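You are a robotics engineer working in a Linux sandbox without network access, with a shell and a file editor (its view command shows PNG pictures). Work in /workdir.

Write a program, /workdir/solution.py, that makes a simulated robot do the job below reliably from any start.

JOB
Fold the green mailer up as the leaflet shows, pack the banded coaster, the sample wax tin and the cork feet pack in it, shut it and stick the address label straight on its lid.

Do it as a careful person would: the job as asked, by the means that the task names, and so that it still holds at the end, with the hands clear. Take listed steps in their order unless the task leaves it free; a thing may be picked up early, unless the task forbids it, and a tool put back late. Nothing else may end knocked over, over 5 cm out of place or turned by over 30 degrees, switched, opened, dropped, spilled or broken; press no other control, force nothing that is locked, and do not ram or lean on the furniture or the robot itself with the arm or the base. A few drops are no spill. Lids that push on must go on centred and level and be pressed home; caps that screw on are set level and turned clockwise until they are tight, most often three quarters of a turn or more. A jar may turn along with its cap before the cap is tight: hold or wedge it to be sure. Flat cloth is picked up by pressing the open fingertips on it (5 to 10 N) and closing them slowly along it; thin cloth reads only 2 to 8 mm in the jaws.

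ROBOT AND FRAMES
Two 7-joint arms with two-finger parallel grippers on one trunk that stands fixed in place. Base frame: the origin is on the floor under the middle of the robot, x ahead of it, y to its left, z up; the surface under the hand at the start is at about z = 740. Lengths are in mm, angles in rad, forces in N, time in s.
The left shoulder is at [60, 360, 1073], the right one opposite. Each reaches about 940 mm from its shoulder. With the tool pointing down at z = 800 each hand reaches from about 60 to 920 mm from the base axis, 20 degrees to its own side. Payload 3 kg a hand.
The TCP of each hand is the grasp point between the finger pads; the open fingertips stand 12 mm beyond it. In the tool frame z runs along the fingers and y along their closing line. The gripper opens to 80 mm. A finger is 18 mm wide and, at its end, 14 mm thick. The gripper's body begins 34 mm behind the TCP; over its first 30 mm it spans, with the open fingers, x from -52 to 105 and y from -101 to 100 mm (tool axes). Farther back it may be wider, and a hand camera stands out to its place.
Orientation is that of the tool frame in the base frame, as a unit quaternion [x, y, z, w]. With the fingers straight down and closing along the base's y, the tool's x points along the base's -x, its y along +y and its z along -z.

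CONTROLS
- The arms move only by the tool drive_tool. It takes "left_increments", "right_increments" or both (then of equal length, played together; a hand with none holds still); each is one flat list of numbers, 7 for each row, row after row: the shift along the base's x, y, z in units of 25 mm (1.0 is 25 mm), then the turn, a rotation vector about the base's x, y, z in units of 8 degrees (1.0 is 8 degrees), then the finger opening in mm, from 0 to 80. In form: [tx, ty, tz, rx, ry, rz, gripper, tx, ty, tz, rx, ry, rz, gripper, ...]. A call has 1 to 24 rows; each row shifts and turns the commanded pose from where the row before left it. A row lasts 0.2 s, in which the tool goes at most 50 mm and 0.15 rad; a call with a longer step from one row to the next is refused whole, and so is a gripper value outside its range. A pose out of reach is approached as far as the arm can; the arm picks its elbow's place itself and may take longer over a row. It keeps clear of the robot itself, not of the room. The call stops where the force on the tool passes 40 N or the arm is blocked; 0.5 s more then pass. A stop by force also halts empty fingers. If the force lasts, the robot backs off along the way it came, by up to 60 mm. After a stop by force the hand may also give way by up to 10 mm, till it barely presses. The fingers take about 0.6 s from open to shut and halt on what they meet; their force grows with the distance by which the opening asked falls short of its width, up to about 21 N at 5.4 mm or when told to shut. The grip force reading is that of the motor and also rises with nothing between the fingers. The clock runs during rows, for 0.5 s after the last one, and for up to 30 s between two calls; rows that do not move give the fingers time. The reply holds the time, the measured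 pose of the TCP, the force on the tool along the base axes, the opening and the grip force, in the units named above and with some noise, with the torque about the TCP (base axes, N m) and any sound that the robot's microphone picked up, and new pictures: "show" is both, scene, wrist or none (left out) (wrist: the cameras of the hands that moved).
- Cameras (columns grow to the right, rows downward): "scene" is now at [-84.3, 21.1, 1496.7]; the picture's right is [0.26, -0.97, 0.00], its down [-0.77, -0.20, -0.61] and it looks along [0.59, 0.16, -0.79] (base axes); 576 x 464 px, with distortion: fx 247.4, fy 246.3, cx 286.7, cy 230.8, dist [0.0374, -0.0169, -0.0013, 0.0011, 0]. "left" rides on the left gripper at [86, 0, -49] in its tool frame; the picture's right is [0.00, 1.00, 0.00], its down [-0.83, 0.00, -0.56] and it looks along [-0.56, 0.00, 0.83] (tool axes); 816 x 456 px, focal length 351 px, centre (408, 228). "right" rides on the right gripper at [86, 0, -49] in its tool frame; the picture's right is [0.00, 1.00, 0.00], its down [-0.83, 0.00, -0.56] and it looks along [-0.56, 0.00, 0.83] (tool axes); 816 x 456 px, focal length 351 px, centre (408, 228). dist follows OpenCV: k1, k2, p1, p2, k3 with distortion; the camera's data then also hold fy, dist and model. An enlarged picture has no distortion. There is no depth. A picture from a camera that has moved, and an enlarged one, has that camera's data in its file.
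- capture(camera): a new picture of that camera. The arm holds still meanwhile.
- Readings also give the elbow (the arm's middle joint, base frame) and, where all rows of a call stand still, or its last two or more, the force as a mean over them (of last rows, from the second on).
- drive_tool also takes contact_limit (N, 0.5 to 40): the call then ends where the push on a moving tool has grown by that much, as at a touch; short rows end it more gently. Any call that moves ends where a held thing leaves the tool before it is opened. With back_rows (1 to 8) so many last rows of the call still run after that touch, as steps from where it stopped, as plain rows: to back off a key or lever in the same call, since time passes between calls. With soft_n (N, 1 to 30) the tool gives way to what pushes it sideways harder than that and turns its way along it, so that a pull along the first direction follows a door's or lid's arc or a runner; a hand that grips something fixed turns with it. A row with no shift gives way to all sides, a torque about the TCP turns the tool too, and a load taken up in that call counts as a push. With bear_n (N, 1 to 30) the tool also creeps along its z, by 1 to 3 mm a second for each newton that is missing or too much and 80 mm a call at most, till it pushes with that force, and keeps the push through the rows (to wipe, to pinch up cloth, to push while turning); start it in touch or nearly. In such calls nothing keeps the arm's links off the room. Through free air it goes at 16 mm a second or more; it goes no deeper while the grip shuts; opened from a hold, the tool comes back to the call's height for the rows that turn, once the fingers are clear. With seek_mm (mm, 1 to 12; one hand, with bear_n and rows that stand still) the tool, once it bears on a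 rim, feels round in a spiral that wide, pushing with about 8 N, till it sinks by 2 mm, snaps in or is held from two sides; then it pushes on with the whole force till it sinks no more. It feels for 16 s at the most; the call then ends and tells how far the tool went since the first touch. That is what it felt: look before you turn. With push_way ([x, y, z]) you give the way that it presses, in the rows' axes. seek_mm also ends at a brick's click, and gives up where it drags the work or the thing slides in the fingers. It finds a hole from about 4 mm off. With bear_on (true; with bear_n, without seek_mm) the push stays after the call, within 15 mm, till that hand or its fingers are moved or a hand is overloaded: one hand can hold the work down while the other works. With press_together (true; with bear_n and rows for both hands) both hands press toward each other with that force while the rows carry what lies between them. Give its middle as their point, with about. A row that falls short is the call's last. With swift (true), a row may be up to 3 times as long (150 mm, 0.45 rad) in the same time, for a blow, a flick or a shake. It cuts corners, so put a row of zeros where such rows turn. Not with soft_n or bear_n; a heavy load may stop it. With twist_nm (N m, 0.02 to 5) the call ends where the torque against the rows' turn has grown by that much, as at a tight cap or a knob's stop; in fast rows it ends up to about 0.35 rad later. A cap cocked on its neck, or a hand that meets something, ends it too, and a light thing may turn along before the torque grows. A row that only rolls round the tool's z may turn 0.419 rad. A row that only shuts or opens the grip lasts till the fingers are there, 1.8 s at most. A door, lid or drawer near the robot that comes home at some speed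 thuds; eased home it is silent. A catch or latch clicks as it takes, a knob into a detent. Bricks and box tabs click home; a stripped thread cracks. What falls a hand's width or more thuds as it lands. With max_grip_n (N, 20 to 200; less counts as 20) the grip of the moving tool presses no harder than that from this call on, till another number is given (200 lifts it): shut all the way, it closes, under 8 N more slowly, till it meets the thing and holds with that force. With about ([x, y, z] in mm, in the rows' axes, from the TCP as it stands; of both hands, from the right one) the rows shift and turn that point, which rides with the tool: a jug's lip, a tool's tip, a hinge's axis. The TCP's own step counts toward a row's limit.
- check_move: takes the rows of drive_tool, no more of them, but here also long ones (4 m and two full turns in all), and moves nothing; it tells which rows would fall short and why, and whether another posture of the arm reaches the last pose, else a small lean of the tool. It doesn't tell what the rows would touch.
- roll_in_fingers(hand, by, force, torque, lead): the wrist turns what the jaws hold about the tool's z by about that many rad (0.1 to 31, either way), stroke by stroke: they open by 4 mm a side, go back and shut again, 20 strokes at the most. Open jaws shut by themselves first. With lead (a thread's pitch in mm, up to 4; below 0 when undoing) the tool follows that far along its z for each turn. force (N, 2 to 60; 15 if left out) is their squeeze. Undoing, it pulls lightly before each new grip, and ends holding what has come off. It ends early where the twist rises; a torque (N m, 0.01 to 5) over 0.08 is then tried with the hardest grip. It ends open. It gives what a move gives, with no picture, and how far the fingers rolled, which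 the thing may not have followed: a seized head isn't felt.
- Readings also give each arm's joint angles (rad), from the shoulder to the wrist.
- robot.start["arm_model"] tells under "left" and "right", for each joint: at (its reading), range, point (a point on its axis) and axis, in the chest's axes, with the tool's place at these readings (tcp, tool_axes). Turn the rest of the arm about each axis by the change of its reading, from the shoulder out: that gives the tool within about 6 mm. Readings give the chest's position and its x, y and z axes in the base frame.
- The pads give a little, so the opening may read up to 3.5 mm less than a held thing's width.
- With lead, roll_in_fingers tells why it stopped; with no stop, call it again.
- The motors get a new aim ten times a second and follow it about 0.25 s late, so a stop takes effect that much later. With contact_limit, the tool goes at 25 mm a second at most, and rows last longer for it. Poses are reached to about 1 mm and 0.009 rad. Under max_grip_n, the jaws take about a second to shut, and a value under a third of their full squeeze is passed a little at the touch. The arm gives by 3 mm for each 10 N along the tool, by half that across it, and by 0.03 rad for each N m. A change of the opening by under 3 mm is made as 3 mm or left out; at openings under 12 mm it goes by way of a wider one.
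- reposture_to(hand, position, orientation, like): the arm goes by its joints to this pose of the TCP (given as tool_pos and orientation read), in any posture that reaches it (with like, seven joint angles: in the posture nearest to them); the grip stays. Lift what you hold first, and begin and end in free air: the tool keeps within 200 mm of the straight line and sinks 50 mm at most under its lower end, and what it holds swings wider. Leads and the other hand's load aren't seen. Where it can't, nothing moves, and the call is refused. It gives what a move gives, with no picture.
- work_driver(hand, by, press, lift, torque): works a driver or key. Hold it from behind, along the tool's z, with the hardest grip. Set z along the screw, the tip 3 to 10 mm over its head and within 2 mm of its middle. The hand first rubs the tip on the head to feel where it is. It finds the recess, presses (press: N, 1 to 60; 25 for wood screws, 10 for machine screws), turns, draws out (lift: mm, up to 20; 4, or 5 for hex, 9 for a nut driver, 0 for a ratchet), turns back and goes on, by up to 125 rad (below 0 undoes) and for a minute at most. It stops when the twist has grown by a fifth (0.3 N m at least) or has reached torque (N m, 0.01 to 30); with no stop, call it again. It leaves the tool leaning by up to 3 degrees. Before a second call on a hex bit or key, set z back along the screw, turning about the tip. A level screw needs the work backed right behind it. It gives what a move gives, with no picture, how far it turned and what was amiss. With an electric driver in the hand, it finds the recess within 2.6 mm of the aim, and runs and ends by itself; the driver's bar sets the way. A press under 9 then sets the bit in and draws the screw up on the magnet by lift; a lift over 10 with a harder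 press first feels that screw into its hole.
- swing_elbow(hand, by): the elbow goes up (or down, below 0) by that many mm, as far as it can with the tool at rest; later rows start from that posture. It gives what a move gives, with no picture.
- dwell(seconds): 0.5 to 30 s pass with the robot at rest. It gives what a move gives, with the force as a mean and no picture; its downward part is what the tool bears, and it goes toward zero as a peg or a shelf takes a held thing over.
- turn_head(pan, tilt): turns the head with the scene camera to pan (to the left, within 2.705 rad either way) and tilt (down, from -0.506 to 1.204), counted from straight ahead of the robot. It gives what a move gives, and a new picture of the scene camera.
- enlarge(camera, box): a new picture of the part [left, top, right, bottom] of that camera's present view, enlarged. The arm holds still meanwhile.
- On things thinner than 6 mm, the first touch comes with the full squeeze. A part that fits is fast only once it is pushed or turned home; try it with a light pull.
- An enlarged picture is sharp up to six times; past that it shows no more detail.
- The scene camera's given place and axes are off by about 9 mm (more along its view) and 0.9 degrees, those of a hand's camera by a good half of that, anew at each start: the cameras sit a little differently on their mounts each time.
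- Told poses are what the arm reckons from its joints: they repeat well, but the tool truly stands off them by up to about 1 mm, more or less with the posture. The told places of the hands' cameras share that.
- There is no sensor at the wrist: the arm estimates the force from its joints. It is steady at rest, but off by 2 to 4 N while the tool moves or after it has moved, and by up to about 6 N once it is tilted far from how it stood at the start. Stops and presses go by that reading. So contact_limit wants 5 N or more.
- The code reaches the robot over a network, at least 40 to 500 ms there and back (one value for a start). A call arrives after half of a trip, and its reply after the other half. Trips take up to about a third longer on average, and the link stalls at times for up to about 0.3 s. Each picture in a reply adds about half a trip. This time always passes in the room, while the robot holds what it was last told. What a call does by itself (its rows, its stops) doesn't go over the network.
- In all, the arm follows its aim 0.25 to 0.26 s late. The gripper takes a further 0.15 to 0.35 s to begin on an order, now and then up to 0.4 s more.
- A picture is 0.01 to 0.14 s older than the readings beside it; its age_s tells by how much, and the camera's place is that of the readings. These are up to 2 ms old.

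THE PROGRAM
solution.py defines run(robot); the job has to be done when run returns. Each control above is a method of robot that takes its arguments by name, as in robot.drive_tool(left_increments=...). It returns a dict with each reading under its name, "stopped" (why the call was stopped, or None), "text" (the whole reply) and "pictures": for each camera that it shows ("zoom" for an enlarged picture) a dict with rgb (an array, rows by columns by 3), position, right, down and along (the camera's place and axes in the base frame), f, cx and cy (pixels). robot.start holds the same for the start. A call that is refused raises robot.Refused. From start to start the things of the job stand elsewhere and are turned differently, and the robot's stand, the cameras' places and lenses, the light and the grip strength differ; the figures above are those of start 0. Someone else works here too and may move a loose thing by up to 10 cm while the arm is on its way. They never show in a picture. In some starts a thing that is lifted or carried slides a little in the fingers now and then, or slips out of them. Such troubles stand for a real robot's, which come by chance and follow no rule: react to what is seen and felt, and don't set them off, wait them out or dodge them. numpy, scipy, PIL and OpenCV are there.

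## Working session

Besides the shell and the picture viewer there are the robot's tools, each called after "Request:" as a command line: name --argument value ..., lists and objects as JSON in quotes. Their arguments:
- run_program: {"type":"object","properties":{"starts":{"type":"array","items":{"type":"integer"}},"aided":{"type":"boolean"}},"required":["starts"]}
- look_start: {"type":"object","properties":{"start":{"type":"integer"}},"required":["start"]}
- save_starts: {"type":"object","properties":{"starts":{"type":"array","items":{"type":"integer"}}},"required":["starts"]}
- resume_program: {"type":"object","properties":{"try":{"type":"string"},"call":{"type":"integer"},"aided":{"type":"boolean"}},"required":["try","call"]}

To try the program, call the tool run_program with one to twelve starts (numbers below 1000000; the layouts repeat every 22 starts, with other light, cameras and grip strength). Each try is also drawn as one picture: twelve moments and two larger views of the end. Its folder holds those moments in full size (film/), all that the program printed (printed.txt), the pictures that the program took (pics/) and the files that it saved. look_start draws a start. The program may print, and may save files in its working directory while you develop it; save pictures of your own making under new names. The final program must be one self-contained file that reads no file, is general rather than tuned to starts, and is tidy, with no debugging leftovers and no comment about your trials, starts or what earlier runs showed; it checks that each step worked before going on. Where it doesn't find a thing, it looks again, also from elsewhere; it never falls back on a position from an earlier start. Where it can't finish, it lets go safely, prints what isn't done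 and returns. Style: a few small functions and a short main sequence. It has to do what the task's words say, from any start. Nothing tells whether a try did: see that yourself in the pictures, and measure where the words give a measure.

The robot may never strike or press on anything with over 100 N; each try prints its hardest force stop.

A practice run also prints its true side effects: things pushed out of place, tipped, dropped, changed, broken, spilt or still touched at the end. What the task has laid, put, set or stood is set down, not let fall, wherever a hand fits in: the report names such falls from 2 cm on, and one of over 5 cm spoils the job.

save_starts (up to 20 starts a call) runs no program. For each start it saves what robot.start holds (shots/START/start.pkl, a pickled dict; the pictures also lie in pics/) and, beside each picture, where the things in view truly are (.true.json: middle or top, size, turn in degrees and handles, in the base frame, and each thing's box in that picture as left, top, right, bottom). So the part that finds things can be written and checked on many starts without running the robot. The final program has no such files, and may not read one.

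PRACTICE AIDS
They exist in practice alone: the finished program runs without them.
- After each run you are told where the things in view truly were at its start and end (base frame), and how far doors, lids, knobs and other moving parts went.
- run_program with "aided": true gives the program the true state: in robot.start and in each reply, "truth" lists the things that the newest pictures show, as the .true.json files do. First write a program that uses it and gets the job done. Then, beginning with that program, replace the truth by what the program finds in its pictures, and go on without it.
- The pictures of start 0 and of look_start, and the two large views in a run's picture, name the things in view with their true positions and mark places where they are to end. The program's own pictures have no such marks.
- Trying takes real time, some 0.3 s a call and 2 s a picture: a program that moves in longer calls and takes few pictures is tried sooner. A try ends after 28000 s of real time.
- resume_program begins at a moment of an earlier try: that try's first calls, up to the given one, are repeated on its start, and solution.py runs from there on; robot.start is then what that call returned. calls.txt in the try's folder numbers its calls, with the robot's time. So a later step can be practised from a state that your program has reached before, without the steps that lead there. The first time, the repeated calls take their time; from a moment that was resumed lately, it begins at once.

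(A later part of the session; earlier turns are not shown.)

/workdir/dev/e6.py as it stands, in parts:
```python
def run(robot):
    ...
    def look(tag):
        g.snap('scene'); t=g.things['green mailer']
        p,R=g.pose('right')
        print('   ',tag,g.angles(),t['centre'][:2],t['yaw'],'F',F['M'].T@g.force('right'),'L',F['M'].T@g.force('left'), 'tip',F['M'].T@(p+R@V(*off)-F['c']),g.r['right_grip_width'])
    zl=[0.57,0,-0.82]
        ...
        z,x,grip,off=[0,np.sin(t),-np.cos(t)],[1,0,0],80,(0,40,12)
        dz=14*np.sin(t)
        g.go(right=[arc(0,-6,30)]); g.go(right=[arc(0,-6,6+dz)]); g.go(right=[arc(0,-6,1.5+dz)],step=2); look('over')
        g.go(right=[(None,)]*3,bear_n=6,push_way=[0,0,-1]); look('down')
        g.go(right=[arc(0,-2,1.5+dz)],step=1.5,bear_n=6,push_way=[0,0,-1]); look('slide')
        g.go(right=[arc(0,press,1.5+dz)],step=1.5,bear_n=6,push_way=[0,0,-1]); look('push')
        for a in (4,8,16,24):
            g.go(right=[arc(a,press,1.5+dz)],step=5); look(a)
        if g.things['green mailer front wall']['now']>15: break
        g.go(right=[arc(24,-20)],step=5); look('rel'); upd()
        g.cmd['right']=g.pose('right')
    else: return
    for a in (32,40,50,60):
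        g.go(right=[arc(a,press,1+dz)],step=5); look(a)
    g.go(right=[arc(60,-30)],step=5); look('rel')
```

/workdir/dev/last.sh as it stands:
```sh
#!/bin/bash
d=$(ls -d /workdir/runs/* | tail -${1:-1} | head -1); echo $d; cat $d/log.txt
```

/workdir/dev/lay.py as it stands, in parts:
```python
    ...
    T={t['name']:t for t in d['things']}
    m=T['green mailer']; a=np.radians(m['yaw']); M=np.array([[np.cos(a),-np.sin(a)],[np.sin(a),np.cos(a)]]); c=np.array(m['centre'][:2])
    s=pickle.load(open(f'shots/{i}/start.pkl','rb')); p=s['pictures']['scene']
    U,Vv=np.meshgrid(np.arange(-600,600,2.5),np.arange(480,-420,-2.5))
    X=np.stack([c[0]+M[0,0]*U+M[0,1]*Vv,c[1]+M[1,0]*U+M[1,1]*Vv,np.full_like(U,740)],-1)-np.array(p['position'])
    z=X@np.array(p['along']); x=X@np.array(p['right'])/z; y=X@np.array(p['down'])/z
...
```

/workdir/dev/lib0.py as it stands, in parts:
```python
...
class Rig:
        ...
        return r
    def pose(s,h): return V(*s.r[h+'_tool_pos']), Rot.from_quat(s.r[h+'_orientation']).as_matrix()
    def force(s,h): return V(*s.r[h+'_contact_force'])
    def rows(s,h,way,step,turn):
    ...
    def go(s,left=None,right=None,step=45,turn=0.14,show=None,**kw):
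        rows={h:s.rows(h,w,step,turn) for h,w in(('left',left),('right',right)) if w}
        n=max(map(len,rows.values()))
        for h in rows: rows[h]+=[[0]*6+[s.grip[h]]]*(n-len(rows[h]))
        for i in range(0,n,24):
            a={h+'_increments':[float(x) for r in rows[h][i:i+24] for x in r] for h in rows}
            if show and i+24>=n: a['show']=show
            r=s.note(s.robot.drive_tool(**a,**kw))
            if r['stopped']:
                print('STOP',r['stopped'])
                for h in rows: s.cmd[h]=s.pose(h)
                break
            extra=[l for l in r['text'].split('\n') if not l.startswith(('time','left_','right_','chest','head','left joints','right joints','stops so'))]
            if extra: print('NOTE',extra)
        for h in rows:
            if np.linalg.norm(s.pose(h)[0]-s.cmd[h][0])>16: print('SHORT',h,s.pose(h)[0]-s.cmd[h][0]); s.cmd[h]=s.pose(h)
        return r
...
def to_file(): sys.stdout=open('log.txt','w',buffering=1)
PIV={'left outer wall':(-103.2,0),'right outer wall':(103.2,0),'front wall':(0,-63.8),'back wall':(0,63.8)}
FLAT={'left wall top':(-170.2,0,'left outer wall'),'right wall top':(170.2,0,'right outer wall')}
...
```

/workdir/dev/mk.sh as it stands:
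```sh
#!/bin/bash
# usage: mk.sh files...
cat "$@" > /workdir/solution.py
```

View /workdir/pics/lay.png

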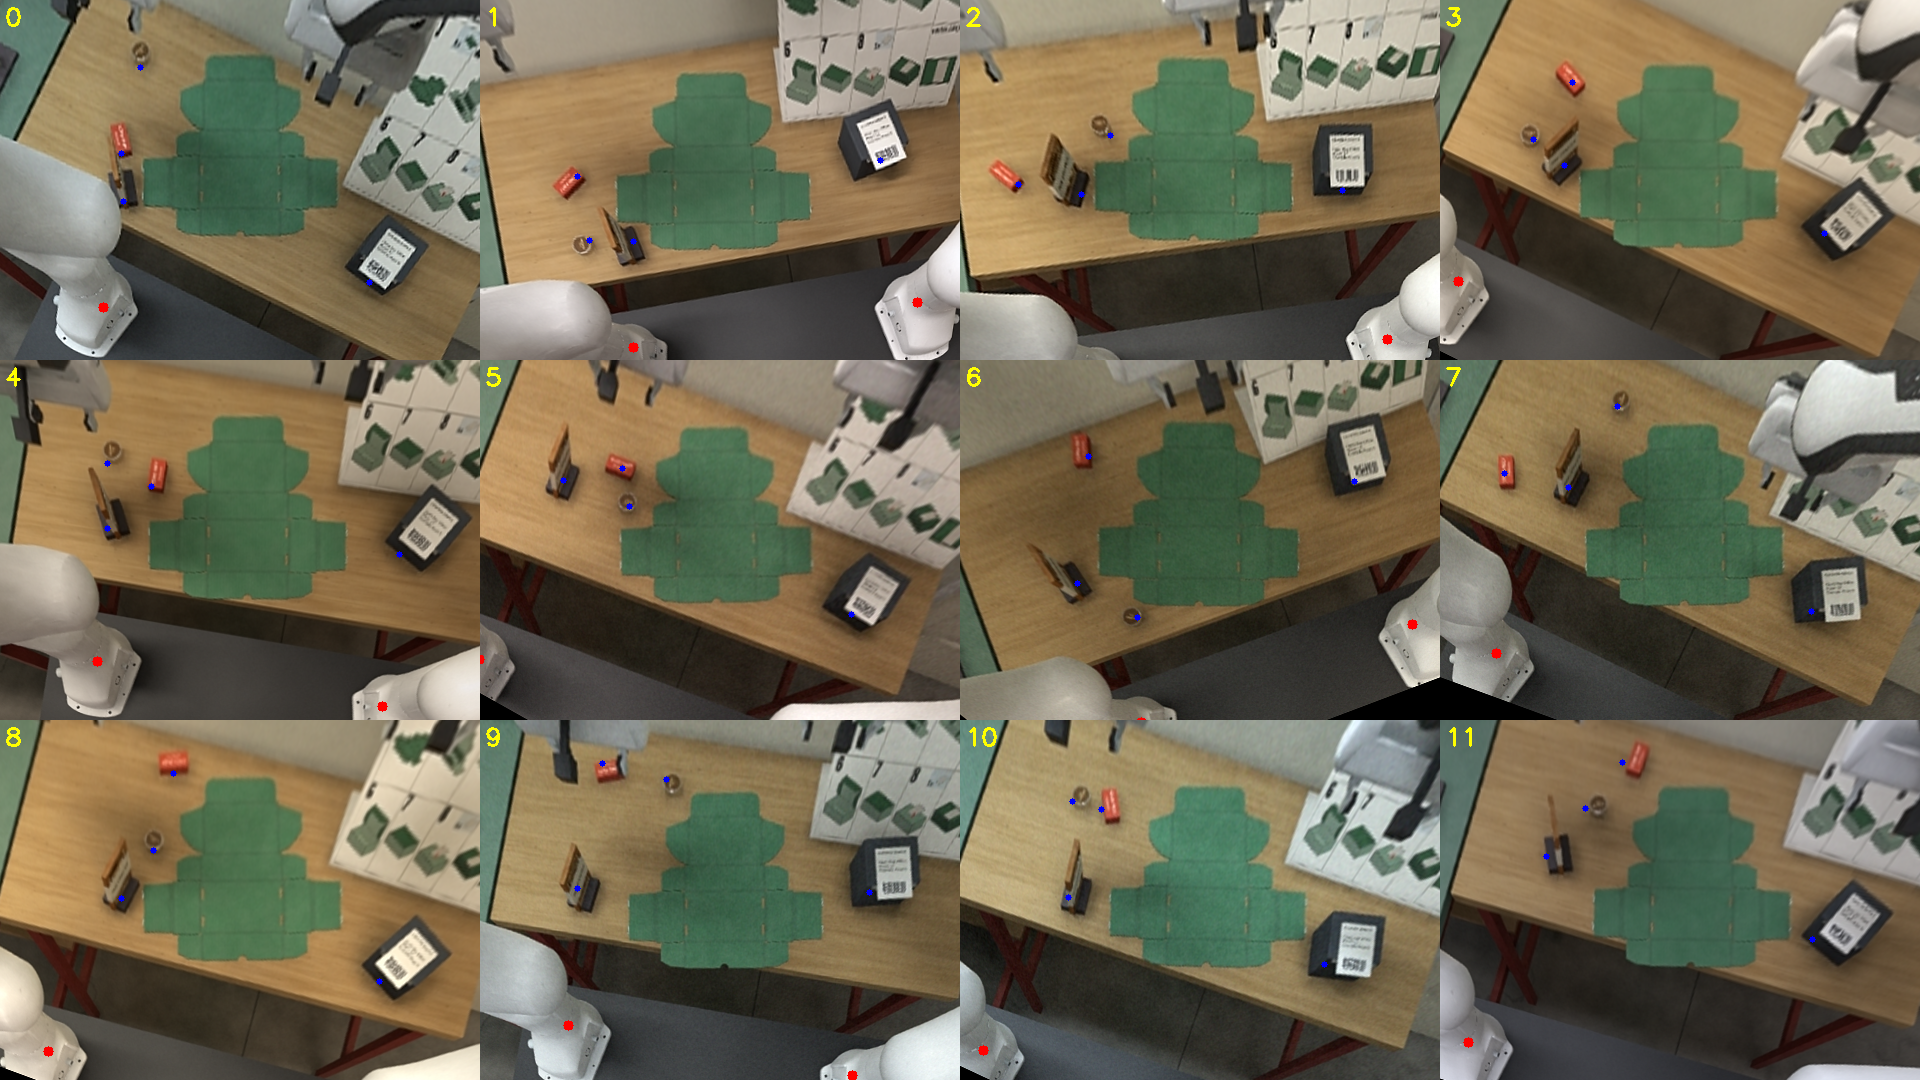

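```bash
cd /workdir; cat > dev/lib1.py <<'E'
import numpy as np, cv2, pickle, sys
from scipy.spatial.transform import Rotation as Rot
from PIL import Image
np.set_printoptions(precision=1, suppress=True, linewidth=200)
def V(*a): return np.array(a, float)
def unit(v): v=np.asarray(v,float); return v/np.linalg.norm(v)
def frame(z, x):
    z=unit(z); x=np.asarray(x,float); x=unit(x-z*(x@z)); return np.column_stack([x,np.cross(z,x),z])
def rot(axis, deg): return Rot.from_rotvec(unit(axis)*np.radians(deg)).as_matrix()
def sin(a): return np.sin(np.radians(a))
def cos(a): return np.cos(np.radians(a))
def lerp(a,b,t): return np.asarray(a,float)*(1-t)+np.asarray(b,float)*t
HANDS=('left','right'); HAND={1:'right',-1:'left'}
UP=V(0,0,1)
class Rig:
    def __init__(s, robot):
        sys.stdout=open('log.txt','w',buffering=1)
        s.robot=robot; s.r=robot.start; s.grip={h:float(np.clip(s.r[h+'_grip_width'],0,80)) for h in HANDS}
        for h in HANDS:
            if s.grip[h]<5: s.grip[h]=0.
        s.n=0; s.things={}; s.cmd={h:s.pose(h) for h in HANDS}; s.calls=0
        s.note(s.r); s.calls=0
    def note(s,r):
        s.calls+=1
        if 'time' in r: s.r=r
        s.n+=1
        for x in r.get('truth') or []: s.things[x['name'].replace('green mailer ','')]=dict(x,t=s.n)
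        return r
    def pose(s,h): return V(*s.r[h+'_tool_pos']), Rot.from_quat(s.r[h+'_orientation']).as_matrix()
    def force(s,h): return V(*s.r[h+'_contact_force'])
    def width(s,h): return s.r[h+'_grip_width']
    def rows(s,h,way,step,turn):
        p,R=s.cmd[h]; g=s.grip[h]; out=[]
        for w in way:
            q=p if w[0] is None else np.asarray(w[0],float); Q=R if len(w)<2 or w[1] is None else w[1]
            g=g if len(w)<3 or w[2] is None else w[2]
            rv=Rot.from_matrix(Q@R.T).as_rotvec()
            n=max(1,int(np.ceil(max(np.linalg.norm(q-p)/step,np.linalg.norm(rv)/turn))))
            out+=[[*((q-p)/n/25),*(np.degrees(rv)/n/8),g]]*n
            p,R=q,Q
        s.grip[h]=g; s.cmd[h]=(p,R)
        return out
    def go(s,ways,step=45,turn=0.14,**kw):
        rows={HAND.get(h,h):s.rows(HAND.get(h,h),w,step,turn) for h,w in ways.items() if w}
        n=max(map(len,rows.values()))
        for h in rows: rows[h]+=[[0]*6+[s.grip[h]]]*(n-len(rows[h]))
        for i in range(0,n,24):
            a={h+'_increments':[float(x) for r in rows[h][i:i+24] for x in r] for h in rows}
            r=s.note(s.robot.drive_tool(**a,**kw))
            extra=[l for l in r['text'].split('\n') if not l.startswith(('time','left_','right_','chest','head','left joints','right joints','stops so','truth'))]
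            if extra: print('NOTE',s.calls,extra)
            if r['stopped']:
                for h in rows: s.cmd[h]=s.pose(h)
                break
        for h in rows:
            e=s.pose(h)[0]-s.cmd[h][0]; a=np.degrees(Rot.from_matrix(s.pose(h)[1]@s.cmd[h][1].T).magnitude())
            if np.linalg.norm(e)>10 or a>4: print('SHORT',h,e,round(a),np.round(s.r[h+'_joint angles'],2))
            if np.linalg.norm(e)>16 or a>8: s.cmd[h]=s.pose(h)
        return r
    def snap(s,cam,name=None,box=None):
        r=s.note(s.robot.enlarge(camera=cam,box=box) if box else s.robot.capture(camera=cam))
        pic=r['pictures']['zoom' if box else cam]
        if name:
            Image.fromarray(pic['rgb']).save(name+'.png'); pickle.dump(pic,open(name+'.pkl','wb'))
        return pic
    def angles(s):
        return ' '.join(''.join(w[0] for w in k.split()).upper()+'=%.0f'%v['now'] for k,v in sorted(s.things.items()) if 'now' in v and v['t']==s.n and abs(v['now'])>0.7)
    def look(s,tag,M=np.eye(3),name=None):
        if name:
            p=s.r_pic=s.snap('scene'); 
        s.snap('scene') if not name else s.zoom(name)
        t=s.things['green mailer']
        print('#%d'%s.calls,tag,'|',s.angles(),'|',[int(x) for x in t['centre']],t['yaw'],t['tilt'],'L',M.T@s.force('left'),s.width('left'),'R',M.T@s.force('right'),s.width('right'))
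    def zoom(s,name,half=75):
        p=s.r_pic; d=V(*s.things['green mailer']['centre'])+V(0,0,70)-p['position']; z=d@p['along']
        x,y=p['cx']+p['f']*(d@p['right'])/z,p['cy']+p['f']*(d@p['down'])/z
        r=s.note(s.robot.enlarge(camera='scene',box=[int(x-half*1.24),int(y-half),int(x+half*1.24),int(y+half)]))
        s.shots=getattr(s,'shots',0)+1
        im=r['pictures']['zoom']['rgb'].copy(); cv2.putText(im,name,(5,22),0,0.7,(255,255,0),2)
        Image.fromarray(im).save('z%02d.png'%s.shots)
class Box:
    """frame on the table; side=-1 mirrors u"""
    def __init__(s,c,yaw,side=1): s.c=V(c[0],c[1],740); s.yaw=yaw; s.M=rot(UP,yaw); s.side=side; s.A=s.M@np.diag([side,1,1])
    def on(s,side): return Box(s.c,s.yaw,side)
    def at(s,*p): return s.c+s.A@V(*p)
    def pose(s,p,z,x,grip=None): return s.at(*p),frame(s.A@V(*z),s.A@V(*x)),grip
    def tip(s,p,z,x,grip=None): return s.pose(V(*p)-12*unit(z),z,x,grip)
def true_box(g):
    t=g.things['green mailer']; n=t['t']
    A=[(0,0)]; B=[t['centre'][:2]]
    for k,a in {'left outer wall':(-103.2,0),'right outer wall':(103.2,0),'front wall':(0,-63.8),'back wall':(0,63.8)}.items():
        x=g.things.get(k)
        if x and x['t']==n: A.append(a); B.append(x['pivot'][:2])
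    A=np.array(A,float); B=np.array(B,float); a=A-A.mean(0); b=B-B.mean(0); yaw=t['yaw']
    if len(A)>2: yaw=np.clip(np.degrees(np.arctan2((a[:,0]*b[:,1]-a[:,1]*b[:,0]).sum(),(a*b).sum())),yaw-0.5,yaw+0.5)
    return Box(B.mean(0)-rot(UP,yaw)[:2,:2]@A.mean(0),yaw)
DN=(0,0,-1); OUT=(1,0,0); IN=(-1,0,0); FRONT=(0,-1,0); BACK=(0,1,0)
STILL=[(None,)]
def along(i): return V(0,cos(i),-sin(i))       # tool direction at inclination i, pointing away from the robot
E
cat > dev/f1.py <<'E'
FH=V(0,-63.8,1.45); BH=V(0,63.8,1.45)
def wall_grip(b,u,incl,tilt=0,grip=0,lift=0):
    """hand on the front wall; base tilted up at the front (tilt>0) about the back hinge"""
    hinge=BH-127.6*along(tilt)+V(u,0,lift)
    return b.pose(hinge-50*along(incl),along(incl),OUT,grip)
def run(robot):
    g=Rig(robot); b=true_box(g); S=1; H=-1; M=b.M
    # slide
    g.go({H:[b.on(H).pose((300,0,270),DN,FRONT)]})
    g.go({S:[b.tip((0,0,60),DN,FRONT,80)]}); g.go({S:[b.tip((0,0,5),DN,FRONT)]},step=10)
    g.go({S:STILL*3},bear_n=8); g.look('pressed',M)
    g.go({S:[b.tip((15,-40,5),DN,FRONT)]},step=4,bear_n=8); g.look('slid',M)
    g.go({S:[b.tip((15,-40,60),DN,FRONT)]}); g.look('off',M); b=true_box(g)
    def scoop(phi,incl,d,gap=0):
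        z=along(incl); n=V(0,sin(incl),cos(incl)); E=BH-194*along(phi)+V(75,0,-1.45)
        return b.pose(E+(d-12)*z+(20-gap)*n,z,OUT,40)
    p,R,_=scoop(0,45,-25,3)
    g.go({S:[(p+V(0,0,120),R,40)]}); g.go({S:[(p,R)]})
    h=b.on(H)
    g.go({H:[h.tip((200,60,230),DN,OUT),h.tip((50,98,100),DN,BACK),h.tip((50,98,15),DN,BACK)]}); g.go({H:[h.tip((50,98,4.5),DN,BACK)]},step=4)
    g.go({H:STILL*3},bear_n=15,bear_on=True); g.look('hold',M,'hold')
    g.go({S:[scoop(0,45,14,3)]},step=10); g.look('under',M)
    for a in (5,10,20,30,40,49):
        g.go({S:[scoop(a,45+10*a/49,14+14*max(0,a-25)/24)]},step=10); g.look(a,M)
    g.go({S:[wall_grip(b,75,55,55,40)]},step=10); g.go({S:[(None,None,0)]}); g.look('grip',M,'grip')
    g.go({H:[h.tip((50,110,120),DN,BACK),h.tip((280,60,260),DN,OUT)]}); g.look('H off',M)
    for t,i in ((40,55),(25,60),(10,65),(0,70)):
        g.go({S:[wall_grip(b,75,i,t)]},step=12); g.look((t,i),M)
    for i in (90,115):
        g.go({S:[wall_grip(b,75,i)]},step=12); g.look(i,M,'over%d'%i)
    g.go({S:[wall_grip(b,75,90)]},step=12); g.look('back',M)
    g.go({S:[(None,None,50)]}); g.look('open',M,'open')
E
dev/mk.sh dev/lib1.py dev/f1.py
cat > dev/sheet.py <<'E'
import sys,glob,numpy as np
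from PIL import Image
d=sorted(glob.glob('/workdir/runs/*'))[-int(sys.argv[1]) if len(sys.argv)>1 else -1]
pat=sys.argv[2] if len(sys.argv)>2 else 'z*.png'
fs=sorted(glob.glob(d+'/'+pat)); n=len(fs); c=min(n,3 if n!=4 else 2) if n<=9 else 4
ims=[Image.open(f) for f in fs]; w=480 if c<4 else 400; h=int(w*max(i.height/i.width for i in ims))
S=Image.new('RGB',(c*w,h*((n+c-1)//c)))
for k,i in enumerate(ims): S.paste(i.resize((w,int(w*i.height/i.width)),Image.LANCZOS),(k%c*w,k//c*h))
S.save('/workdir/pics/sheet.png')
E
```

```text
(no output)
```

Request:
run_program --starts '[1]' --aided true

```text
start 1: the program ran to its end; ended at 52 s after 56 calls; force stops 0; side effects: none; picture: runs/022_start1/film.png
truly, at the start (base frame, mm): green mailer middle [410.0, 85.0, 741.0], turned -99.0 degrees; banded coaster middle [322.0, 318.0, 791.0], turned -90.0 degrees; green mailer inside top [414.0, 84.0, 743.0], turned -99.0 degrees; sample wax tin middle [341.0, 425.0, 748.0], turned -175.0 degrees; cork feet pack middle [503.0, 432.0, 748.0], turned 126.0 degrees; address label middle [426.0, -325.0, 815.0], turned -77.0 degrees; green mailer left inner wall middle [443.0, 292.0, 741.0], turned to 0.0 degrees (shut 90.0, open 0.0); green mailer left wall top middle [437.0, 257.0, 741.0], turned to 0.0 degrees (shut 90.0, open 0.0); coaster stand middle [322.0, 318.0, 748.0], turned -80.0 degrees; green mailer tuck flap middle [693.0, 40.0, 741.0], turned to -0.0 degrees (shut 90.0, open 0.0); green mailer right lid wing middle [584.0, -61.0, 741.0], turned to 0.0 degrees (shut 90.0, open 0.0); green mailer left outer wall middle [432.0, 220.0, 741.0], turned to 0.0 degrees (shut 90.0, open 0.0); green mailer lid middle [601.0, 55.0, 741.0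], turned to -0.0 degrees (shut 90.0, open 0.0); green mailer left front ear middle [335.0, 227.0, 741.0], turned to -0.0 degrees (shut 90.0, open 0.0); green mailer left back ear middle [525.0, 197.0, 741.0], turned to 0.0 degrees (shut 90.0, open 0.0); mailer leaflet middle [650.0, -335.0, 873.0], turned -94.0 degrees
truly, at the end (base frame, mm): green mailer middle [396.0, 84.0, 742.0], turned -99.0 degrees; banded coaster middle [322.0, 318.0, 791.0], turned -90.0 degrees; green mailer inside top [400.0, 84.0, 743.0], turned -99.0 degrees; sample wax tin middle [341.0, 425.0, 748.0], turned -175.0 degrees; cork feet pack middle [503.0, 432.0, 748.0], turned 126.0 degrees; address label middle [426.0, -325.0, 815.0], turned -77.0 degrees; green mailer right front ear middle [281.0, -28.0, 742.0], turned to 0.0 degrees (shut 90.0, open 0.0); green mailer front wall middle [300.0, 99.0, 742.0], turned to 0.0 degrees (shut 90.0, open 0.0); green mailer right outer wall middle [375.0, -51.0, 742.0], turned to 0.0 degrees (shut 90.0, open 0.0); green mailer right inner wall middle [364.0, -123.0, 742.0], turned to -0.0 degrees (shut 90.0, open 0.0); green mailer right back ear middle [471.0, -58.0, 742.0], turned to 0.0 degrees (shut 90.0, open 0.0); green mailer back wall middle [492.0, 69.0, 742.0], turned to -0.0 degrees (shut 90.0, open 0.0); green mailer left front ear middle [320.0, 226.0, 742.0], turned to 0.0 degrees (shut 90.0, open 0.0); green mailer left outer wall middle [417.0, 220.0, 742.0], turned to 0.0 degrees (shut 90.0, open 0.0); green mailer left wall top middle [422.0, 256.0, 742.0], turned to -0.0 degrees (shut 90.0, open 0.0); green mailer left back ear middle [510.0, 197.0, 742.0], turned to 0.0 degrees (shut 90.0, open 0.0)
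truly, parts that move: green mailer left inner wall turns from 90 (shut) to 0 (open) degrees: 0 at the start, 0 to 0 on the way, -0 at the end; green mailer left wall top turns from 90 (shut) to 0 (open) degrees: 0 at the start, 0 to 0 on the way, -0 at the end; green mailer tuck flap turns from 90 (shut) to 0 (open) degrees: -0 at the start, -0 to -0 on the way, -0 at the end; green mailer right lid wing turns from 90 (shut) to 0 (open) degrees: 0 at the start, 0 to 0.1 on the way, 0.1 at the end; green mailer left outer wall turns from 90 (shut) to 0 (open) degrees: 0 at the start, 0 to 0 on the way, 0 at the end; green mailer lid turns from 90 (shut) to 0 (open) degrees: -0 at the start, -0 to -0 on the way, 0 at the end; green mailer left front ear turns from 90 (shut) to 0 (open) degrees: -0 at the start, -0 to -0 on the way, 0 at the end; green mailer left back ear turns from 90 (shut) to 0 (open) degrees: 0 at the start, 0 to 0.1 on the way, 0 at the end
```

```bash
cd /workdir; dev/last.sh; python3 dev/sheet.py
```

```text
/workdir/runs/022_start1
#5 pressed |  | [410, 85, 741] -99.0 0 L [ 0.5 -0.4 -0.3] 80.0 R [ 1.6 -2.6  7.9] 79.9
#7 slid |  | [396, 85, 741] -99.0 0 L [ 0.5  0.2 -0.3] 80.0 R [-0.4  2.7  8.2] 79.8
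#9 off |  | [396, 84, 742] -99.0 0 L [ 0.1 -0.4 -0.1] 80.0 R [0.8 0.7 1.4] 80.0
NOTE 11 ["right hand out of reach, approached as far as the arm can: row 3 (row 3: the arm would meet the robot's body; short by 11.0 mm and 0.0 rad)"]
#17 hold |  | [396, 84, 742] -99.0 0 L [-3.3 -6.6 15.5] 79.9 R [-1.  -0.2  2.2] 40.0
NOTE 18 ["right hand out of reach, approached as far as the arm can: row 1 (row 1: the arm would meet the robot's body; short by 10.0 mm and 0.0 rad)"]
SHORT right [-27.9   4.4  34.9] 0 [ 1.2  0.4  0.1  2.5 -1.4  0.8  1.2]
#19 under |  | [396, 84, 742] -99.0 0 L [-3.  -6.4 15.3] 79.9 R [-1.  -0.2  2.2] 40.0
NOTE 20 ["right hand out of reach, approached as far as the arm can: row 1 (row 1: the arm would meet the robot's body; short by 9.0 mm and 0.0 rad)"]
SHORT right [-30.8   4.8  16.1] 1 [ 1.2  0.4  0.1  2.5 -1.4  0.8  1.2]
#21 5 |  | [396, 84, 742] -99.0 0 L [-3.  -6.4 15.2] 79.9 R [-0.9 -0.1  2.2] 40.0
#23 10 |  | [396, 84, 742] -99.0 0 L [-3.3 -6.3 15. ] 79.9 R [-0.  -2.4  1.2] 40.0
#25 20 |  | [396, 84, 742] -99.0 0 L [-3.2 -6.  14.7] 79.9 R [ 2.5 -1.6  1. ] 40.0
#27 30 |  | [396, 84, 742] -99.0 0 L [-3.2 -6.  15.1] 79.9 R [ 0.7 -0.9  1.3] 40.0
#29 40 |  | [396, 84, 742] -99.0 0 L [-2.6 -6.  15.6] 79.9 R [ 1.8 -0.3  0.6] 40.0
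#31 49 |  | [396, 84, 742] -99.0 0 L [-2.6 -6.1 15.2] 79.9 R [ 0.9 -0.9  0.4] 40.0
#35 grip |  | [396, 84, 742] -99.0 0 L [-2.5 -5.7 15. ] 79.9 R [-0.8 -2.5  1.9] 0.0
#37 H off |  | [396, 84, 742] -99.0 0 L [-0.2  1.  -0.2] 80.0 R [ 0.4 -1.5  0.2] 0.0
#39 (40, 55) |  | [396, 84, 742] -99.0 0 L [-0.2  0.3 -0.3] 80.0 R [1.4 0.6 2.9] 0.0
#41 (25, 60) |  | [396, 84, 742] -99.0 0 L [-0.2  0.1 -0.4] 80.0 R [0.7 0.7 2.3] 0.0
#43 (10, 65) |  | [396, 84, 742] -99.0 0 L [-0.3  0.1 -0.5] 80.0 R [ 0.9 -0.6  1.9] 0.0
#45 (0, 70) |  | [396, 84, 742] -99.0 0 L [-0.3  0.2 -0.5] 80.0 R [0.  0.5 4.2] 0.0
#48 90 |  | [396, 84, 742] -99.0 0 L [-1.  0. -1.] 80.0 R [ 0.5 -0.   2.7] 0.0
#51 115 |  | [396, 84, 742] -99.0 0 L [0.3 0.4 0.4] 80.0 R [ 0.9 -2.   1.7] 0.0
#53 back |  | [396, 84, 742] -99.0 0 L [ 0.5 -0.1  0.5] 80.0 R [ 0.3 -1.   1.6] 0.0
#56 open |  | [396, 84, 742] -99.0 0 L [0.5 0.1 0.4] 80.0 R [ 0.2 -0.3  1.1] 49.7
```

View /workdir/pics/sheet.png

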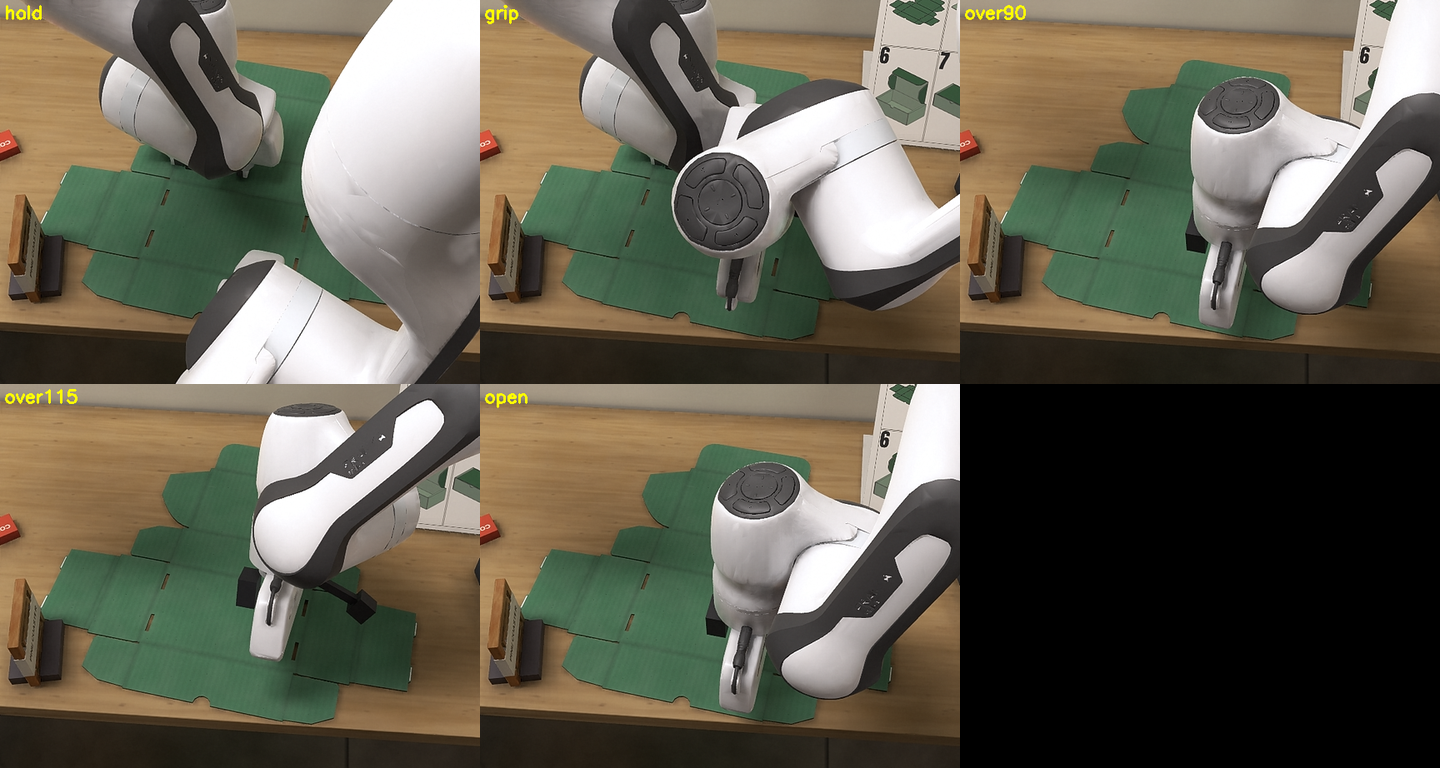

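```bash
cd /workdir; cat > dev/f2.py <<'E'
FH=V(0,-63.8,1.45); BH=V(0,63.8,1.45)
def run(robot):
    g=Rig(robot); b=true_box(g); S=1; H=-1; M=b.M
    g.go({H:[b.on(H).pose((300,0,270),DN,FRONT)]})
    U=30
    def edge(phi,press,incl=87,dz=0):
        z=along(incl); n=V(0,sin(incl),cos(incl)); E=BH-(194-press)*along(phi)+V(U,0,dz)
        return b.pose(E-12*z+35*n,z,OUT,70)
    g.go({S:[edge(0,-6,dz=150)]}); g.go({S:[edge(0,-6,dz=20)]})
    h=b.on(H)
    g.go({H:[h.tip((200,60,230),DN,OUT),h.tip((20,98,100),DN,BACK),h.tip((20,98,15),DN,BACK)]}); g.go({H:[h.tip((20,98,4.5),DN,BACK)]},step=4)
    g.go({H:STILL*3},bear_n=18,bear_on=True); g.look('hold',M)
    def st(tag):
        g.look(tag,M); p,R=g.pose('right'); n=R[:,1]*np.sign(R[:,1]@M[:,1]); print('      tip',M.T@(p+12*R[:,2]-35*n-b.c),g.r['right_grasp_force'])
    g.go({S:[edge(0,-6,dz=0.8)]},step=4); st('over')
    g.go({S:STILL*3},bear_n=6,push_way=[0,0,-1]); st('down')
    g.go({S:[edge(0,3,dz=0.8)]},step=1.5,bear_n=6,push_way=[0,0,-1]); st('push')
    for a in (1.5,3,6,10,15,20,25,30,35,40,45,50):
        g.go({S:[edge(a,3+min(a,15)/10,dz=0.8)]},step=4); st(a)
    g.go({S:[edge(50,-15)]},step=4); st('rel')
    g.go({S:[edge(50,-50)]}); st('rel'); g.look('end',M,'end')
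E
dev/mk.sh dev/lib1.py dev/f2.py
```

```text
(no output)
```

Request:
run_program --starts '[1]' --aided true

```text
start 1: the program ran to its end; ended at 39 s after 49 calls; force stops 0; side effects: pk box front is still touched; pk box back is still touched; picture: runs/023_start1/film.png
truly, at the start (base frame, mm): green mailer middle [410.0, 85.0, 741.0], turned -99.0 degrees; banded coaster middle [322.0, 318.0, 791.0], turned -90.0 degrees; green mailer inside top [414.0, 84.0, 743.0], turned -99.0 degrees; sample wax tin middle [341.0, 425.0, 748.0], turned -175.0 degrees; cork feet pack middle [503.0, 432.0, 748.0], turned 126.0 degrees; address label middle [426.0, -325.0, 815.0], turned -77.0 degrees; green mailer left inner wall middle [443.0, 292.0, 741.0], turned to 0.0 degrees (shut 90.0, open 0.0); green mailer left wall top middle [437.0, 257.0, 741.0], turned to 0.0 degrees (shut 90.0, open 0.0); coaster stand middle [322.0, 318.0, 748.0], turned -80.0 degrees; green mailer tuck flap middle [693.0, 40.0, 741.0], turned to -0.0 degrees (shut 90.0, open 0.0); green mailer right lid wing middle [584.0, -61.0, 741.0], turned to 0.0 degrees (shut 90.0, open 0.0); green mailer left outer wall middle [432.0, 220.0, 741.0], turned to 0.0 degrees (shut 90.0, open 0.0); green mailer lid middle [601.0, 55.0, 741.0], turned to -0.0 degrees (shut 90.0, open 0.0); green mailer left front ear middle [335.0, 227.0, 741.0], turned to -0.0 degrees (shut 90.0, open 0.0); green mailer left back ear middle [525.0, 197.0, 741.0], turned to 0.0 degrees (shut 90.0, open 0.0); mailer leaflet middle [650.0, -335.0, 873.0], turned -94.0 degrees
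truly, at the end (base frame, mm): green mailer middle [412.0, 84.0, 745.0], turned -99.0 degrees; banded coaster middle [322.0, 318.0, 791.0], turned -90.0 degrees; green mailer inside top [416.0, 84.0, 746.0], turned -99.0 degrees; sample wax tin middle [341.0, 425.0, 748.0], turned -175.0 degrees; cork feet pack middle [503.0, 432.0, 748.0], turned 126.0 degrees; address label middle [426.0, -325.0, 815.0], turned -77.0 degrees; green mailer back wall middle [508.0, 69.0, 741.0], turned to 3.2 degrees (shut 90.0, open 0.0); green mailer front wall middle [316.0, 99.0, 751.0], turned to 0.7 degrees (shut 90.0, open 0.0); green mailer lid middle [603.0, 55.0, 741.0], turned to 0.0 degrees (shut 90.0, open 0.0); green mailer right front ear middle [297.0, -28.0, 751.0], turned to -0.0 degrees (shut 90.0, open 0.0); green mailer left back ear middle [526.0, 197.0, 742.0], turned to 0.1 degrees (shut 90.0, open 0.0); green mailer left lid wing middle [622.0, 170.0, 742.0], turned to 0.1 degrees (shut 90.0, open 0.0); green mailer right outer wall middle [391.0, -51.0, 745.0], turned to 0.1 degrees (shut 90.0, open 0.0); green mailer right back ear middle [487.0, -58.0, 742.0], turned to 0.0 degrees (shut 90.0, open 0.0); green mailer left outer wall middle [433.0, 220.0, 745.0], turned to 0.2 degrees (shut 90.0, open 0.0); green mailer left front ear middle [337.0, 226.0, 751.0], turned to -0.0 degrees (shut 90.0, open 0.0)
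truly, parts that move: green mailer left inner wall turns from 90 (shut) to 0 (open) degrees: 0 at the start, 0 to 0 on the way, 0 at the end; green mailer left wall top turns from 90 (shut) to 0 (open) degrees: 0 at the start, 0 to 0 on the way, 0 at the end; green mailer tuck flap turns from 90 (shut) to 0 (open) degrees: -0 at the start, -0 to -0 on the way, -0 at the end; green mailer right lid wing turns from 90 (shut) to 0 (open) degrees: 0 at the start, 0 to 0 on the way, 0 at the end; green mailer left outer wall turns from 90 (shut) to 0 (open) degrees: 0 at the start, 0 to 0.2 on the way, 0.2 at the end; green mailer lid turns from 90 (shut) to 0 (open) degrees: -0 at the start, -0 to -0 on the way, 0 at the end; green mailer left front ear turns from 90 (shut) to 0 (open) degrees: -0 at the start, -0 to -0 on the way, -0 at the end; green mailer left back ear turns from 90 (shut) to 0 (open) degrees: 0 at the start, 0 to 0.1 on the way, 0.1 at the end
```

```bash
cd /workdir; dev/last.sh
```

```text
/workdir/runs/023_start1
#8 hold |  | [410, 85, 742] -99.0 0 L [-3.5 -6.7 19.6] 80.0 R [-1.2 -0.9  3.1] 70.0
#10 over |  | [410, 85, 742] -99.0 0 L [-3.3 -5.9 17.4] 80.0 R [-0.2  0.4  3.2] 70.0
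      tip [  29.9 -137.6    2.6] 0.1
#12 down |  | [410, 85, 742] -99.0 0 L [-3.3 -5.7 16.9] 80.0 R [0.4 0.5 5.2] 70.0
      tip [  30.  -136.9    0.9] 0.0
#14 push |  | [411, 85, 742] -99.0 0 L [-0.9 -4.8 18.1] 80.0 R [ 1.  -8.1  4.2] 70.7
      tip [  29.9 -129.8    1.1] 2.5
#16 1.5 | BW=1 | [411, 84, 742] -99.0 1 L [-2.  -2.6 17.8] 80.0 R [ 0.4 -6.5  0.8] 70.6
      tip [  30.6 -128.8    3.6] 2.7
#18 3 | BW=2 | [412, 84, 744] -99.0 2 L [-1.2 -1.9 17.7] 80.0 R [ 3.2 -4.9 -0.1] 70.6
      tip [  30.9 -128.6    8.4] 2.2
NOTE 19 ['right hand out of reach, approached as far as the arm can: row 3 (row 3: the arm would meet the other arm; short by 3.0 mm and 0.0 rad)']
SHORT right [-2.5 -0.1 -9.8] 0 [ 0.9  0.5  0.1  2.4 -0.3  0.3 -0.1]
#20 6 | BW=3 | [412, 84, 745] -99.0 3 L [-1.4 -1.5 17.3] 80.0 R [ 1.3 -4.5  1.4] 70.5
      tip [  30.7 -128.1   12.5] 1.6
NOTE 21 ['right hand out of reach, approached as far as the arm can: row 1 (row 1: the arm would meet the other arm; short by 3.0 mm and 0.0 rad)']
SHORT right [ -4.7   0.3 -22.8] 0 [ 0.9  0.5  0.1  2.4 -0.3  0.3 -0.1]
#22 10 | BW=3 | [412, 84, 745] -99.0 3 L [-1.5 -1.6 17.3] 80.0 R [ 1.2 -4.5  1.4] 70.5
      tip [  30.7 -128.1   12.6] 2.1
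NOTE 23 ['right hand out of reach, approached as far as the arm can: row 1 (row 1: the arm would meet the other arm; short by 4.0 mm and 0.0 rad)']
SHORT right [ -8.8   0.9 -38.8] 0 [ 0.9  0.5  0.1  2.4 -0.3  0.3 -0.1]
#24 15 | BW=3 | [412, 84, 745] -99.0 3 L [-1.6 -1.7 17.4] 80.0 R [ 1.1 -4.6  1.3] 70.5
      tip [  30.7 -128.1   12.6] 2.0
NOTE 25 ['right hand out of reach, approached as far as the arm can: row 1 (row 1: the arm would meet the other arm; short by 4.0 mm and 0.0 rad)']
SHORT right [-13.7   1.7 -54.6] 0 [ 0.9  0.5  0.1  2.4 -0.3  0.3 -0.1]
#26 20 | BW=3 | [412, 84, 745] -99.0 3 L [-1.5 -1.6 17.3] 80.0 R [ 1.1 -4.6  1.3] 70.5
      tip [  30.7 -128.1   12.6] 2.4
NOTE 27 ['right hand out of reach, approached as far as the arm can: row 1 (row 1: the arm would meet the other arm; short by 4.0 mm and 0.0 rad)']
SHORT right [-19.9   2.7 -69.9] 0 [ 0.9  0.5  0.1  2.4 -0.3  0.3 -0.1]
#28 25 | BW=3 | [412, 84, 745] -99.0 3 L [-1.5 -1.6 17. ] 80.0 R [ 1.1 -4.6  1.3] 70.5
      tip [  30.7 -128.1   12.6] 2.5
NOTE 29 ['right hand out of reach, approached as far as the arm can: row 1 (row 1: the arm would meet the other arm; short by 4.0 mm and 0.0 rad)']
SHORT right [-27.5   3.9 -84.5] 0 [ 0.9  0.5  0.1  2.4 -0.3  0.3 -0.1]
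#30 30 | BW=3 | [412, 84, 745] -99.0 3 L [-1.6 -1.4 17.3] 80.0 R [ 1.1 -4.6  1.3] 70.5
      tip [  30.7 -128.1   12.6] 2.6
NOTE 31 ['right hand out of reach, approached as far as the arm can: row 1 (row 1: the arm would meet the other arm; short by 4.0 mm and 0.0 rad)']
NOTE 32 ['right hand out of reach, approached as far as the arm can: row 1 (row 1: the arm would meet the other arm; short by 4.0 mm and 0.0 rad)']
SHORT right [-36.2   5.3 -98.5] 0 [ 0.9  0.5  0.1  2.4 -0.3  0.3 -0.1]
#33 35 | BW=3 | [412, 84, 745] -99.0 3 L [-1.6 -1.5 17.4] 80.0 R [ 1.1 -4.5  1.3] 70.5
      tip [  30.7 -128.1   12.6] 2.1
NOTE 34 ['right hand out of reach, approached as far as the arm can: row 1 (row 1: the arm would meet the other arm; short by 4.0 mm and 0.0 rad)']
NOTE 35 ['right hand out of reach, approached as far as the arm can: row 1 (row 1: the arm would meet the other arm; short by 4.0 mm and 0.0 rad)']
SHORT right [ -46.2    6.8 -111.6] 0 [ 0.9  0.5  0.1  2.4 -0.3  0.3 -0.1]
#36 40 | BW=3 | [412, 84, 745] -99.0 3 L [-1.4 -1.5 17.3] 80.0 R [ 1.1 -4.4  1.3] 70.5
      tip [  30.7 -128.1   12.6] 2.5
NOTE 37 ['right hand out of reach, approached as far as the arm can: row 1 (row 1: the arm would meet the other arm; short by 4.0 mm and 0.0 rad)']
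NOTE 38 ['right hand out of reach, approached as far as the arm can: row 1 (row 1: the arm would meet the other arm; short by 4.0 mm and 0.0 rad)']
SHORT right [ -57.2    8.6 -123.8] 0 [ 0.9  0.5  0.1  2.4 -0.3  0.3 -0.1]
#39 45 | BW=3 | [412, 84, 745] -99.0 3 L [-1.5 -1.5 17.2] 80.0 R [ 1.1 -4.6  1.3] 70.5
      tip [  30.7 -128.1   12.6] 2.1
NOTE 40 ['right hand out of reach, approached as far as the arm can: row 1 (row 1: the arm would meet the other arm; short by 4.0 mm and 0.0 rad)']
NOTE 41 ['right hand out of reach, approached as far as the arm can: row 1 (row 1: the arm would meet the other arm; short by 4.0 mm and 0.0 rad)']
SHORT right [ -69.1   10.5 -134.9] 0 [ 0.9  0.5  0.1  2.4 -0.3  0.3 -0.1]
#42 50 | BW=3 | [412, 84, 745] -99.0 3 L [-1.4 -1.5 17.3] 80.0 R [ 1.  -4.5  1.2] 70.5
      tip [  30.7 -128.    12.6] 2.1
NOTE 43 ['right hand out of reach, approached as far as the arm can: row 1 (row 1: the arm would meet the other arm; short by 4.0 mm and 0.0 rad)']
NOTE 44 ['right hand out of reach, approached as far as the arm can: row 1 (row 1: the arm would meet the other arm; short by 4.0 mm and 0.0 rad)']
SHORT right [ -56.8    8.5 -149.1] 0 [ 0.9  0.5  0.1  2.4 -0.3  0.3 -0.1]
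#45 rel | BW=3 | [412, 84, 745] -99.0 3 L [-1.4 -1.5 17.3] 80.0 R [ 1.  -4.5  1.3] 70.5
      tip [  30.7 -128.    12.6] 2.0
NOTE 46 ['right hand out of reach, approached as far as the arm can: row 1 (row 1: the arm would meet the other arm; short by 45.0 mm and 0.0 rad)']
SHORT right [ -34.5    5.  -175.9] 0 [ 0.9  0.5  0.1  2.4 -0.3  0.3 -0.1]
#47 rel | BW=3 | [412, 84, 745] -99.0 3 L [-1.4 -1.3 17.2] 80.0 R [ 1.1 -4.5  1.3] 70.5
      tip [  30.7 -128.    12.6] 2.4
#49 end | BW=3 | [412, 84, 745] -99.0 3 L [-1.4 -1.3 17.2] 80.0 R [ 1.1 -4.5  1.3] 70.5
```

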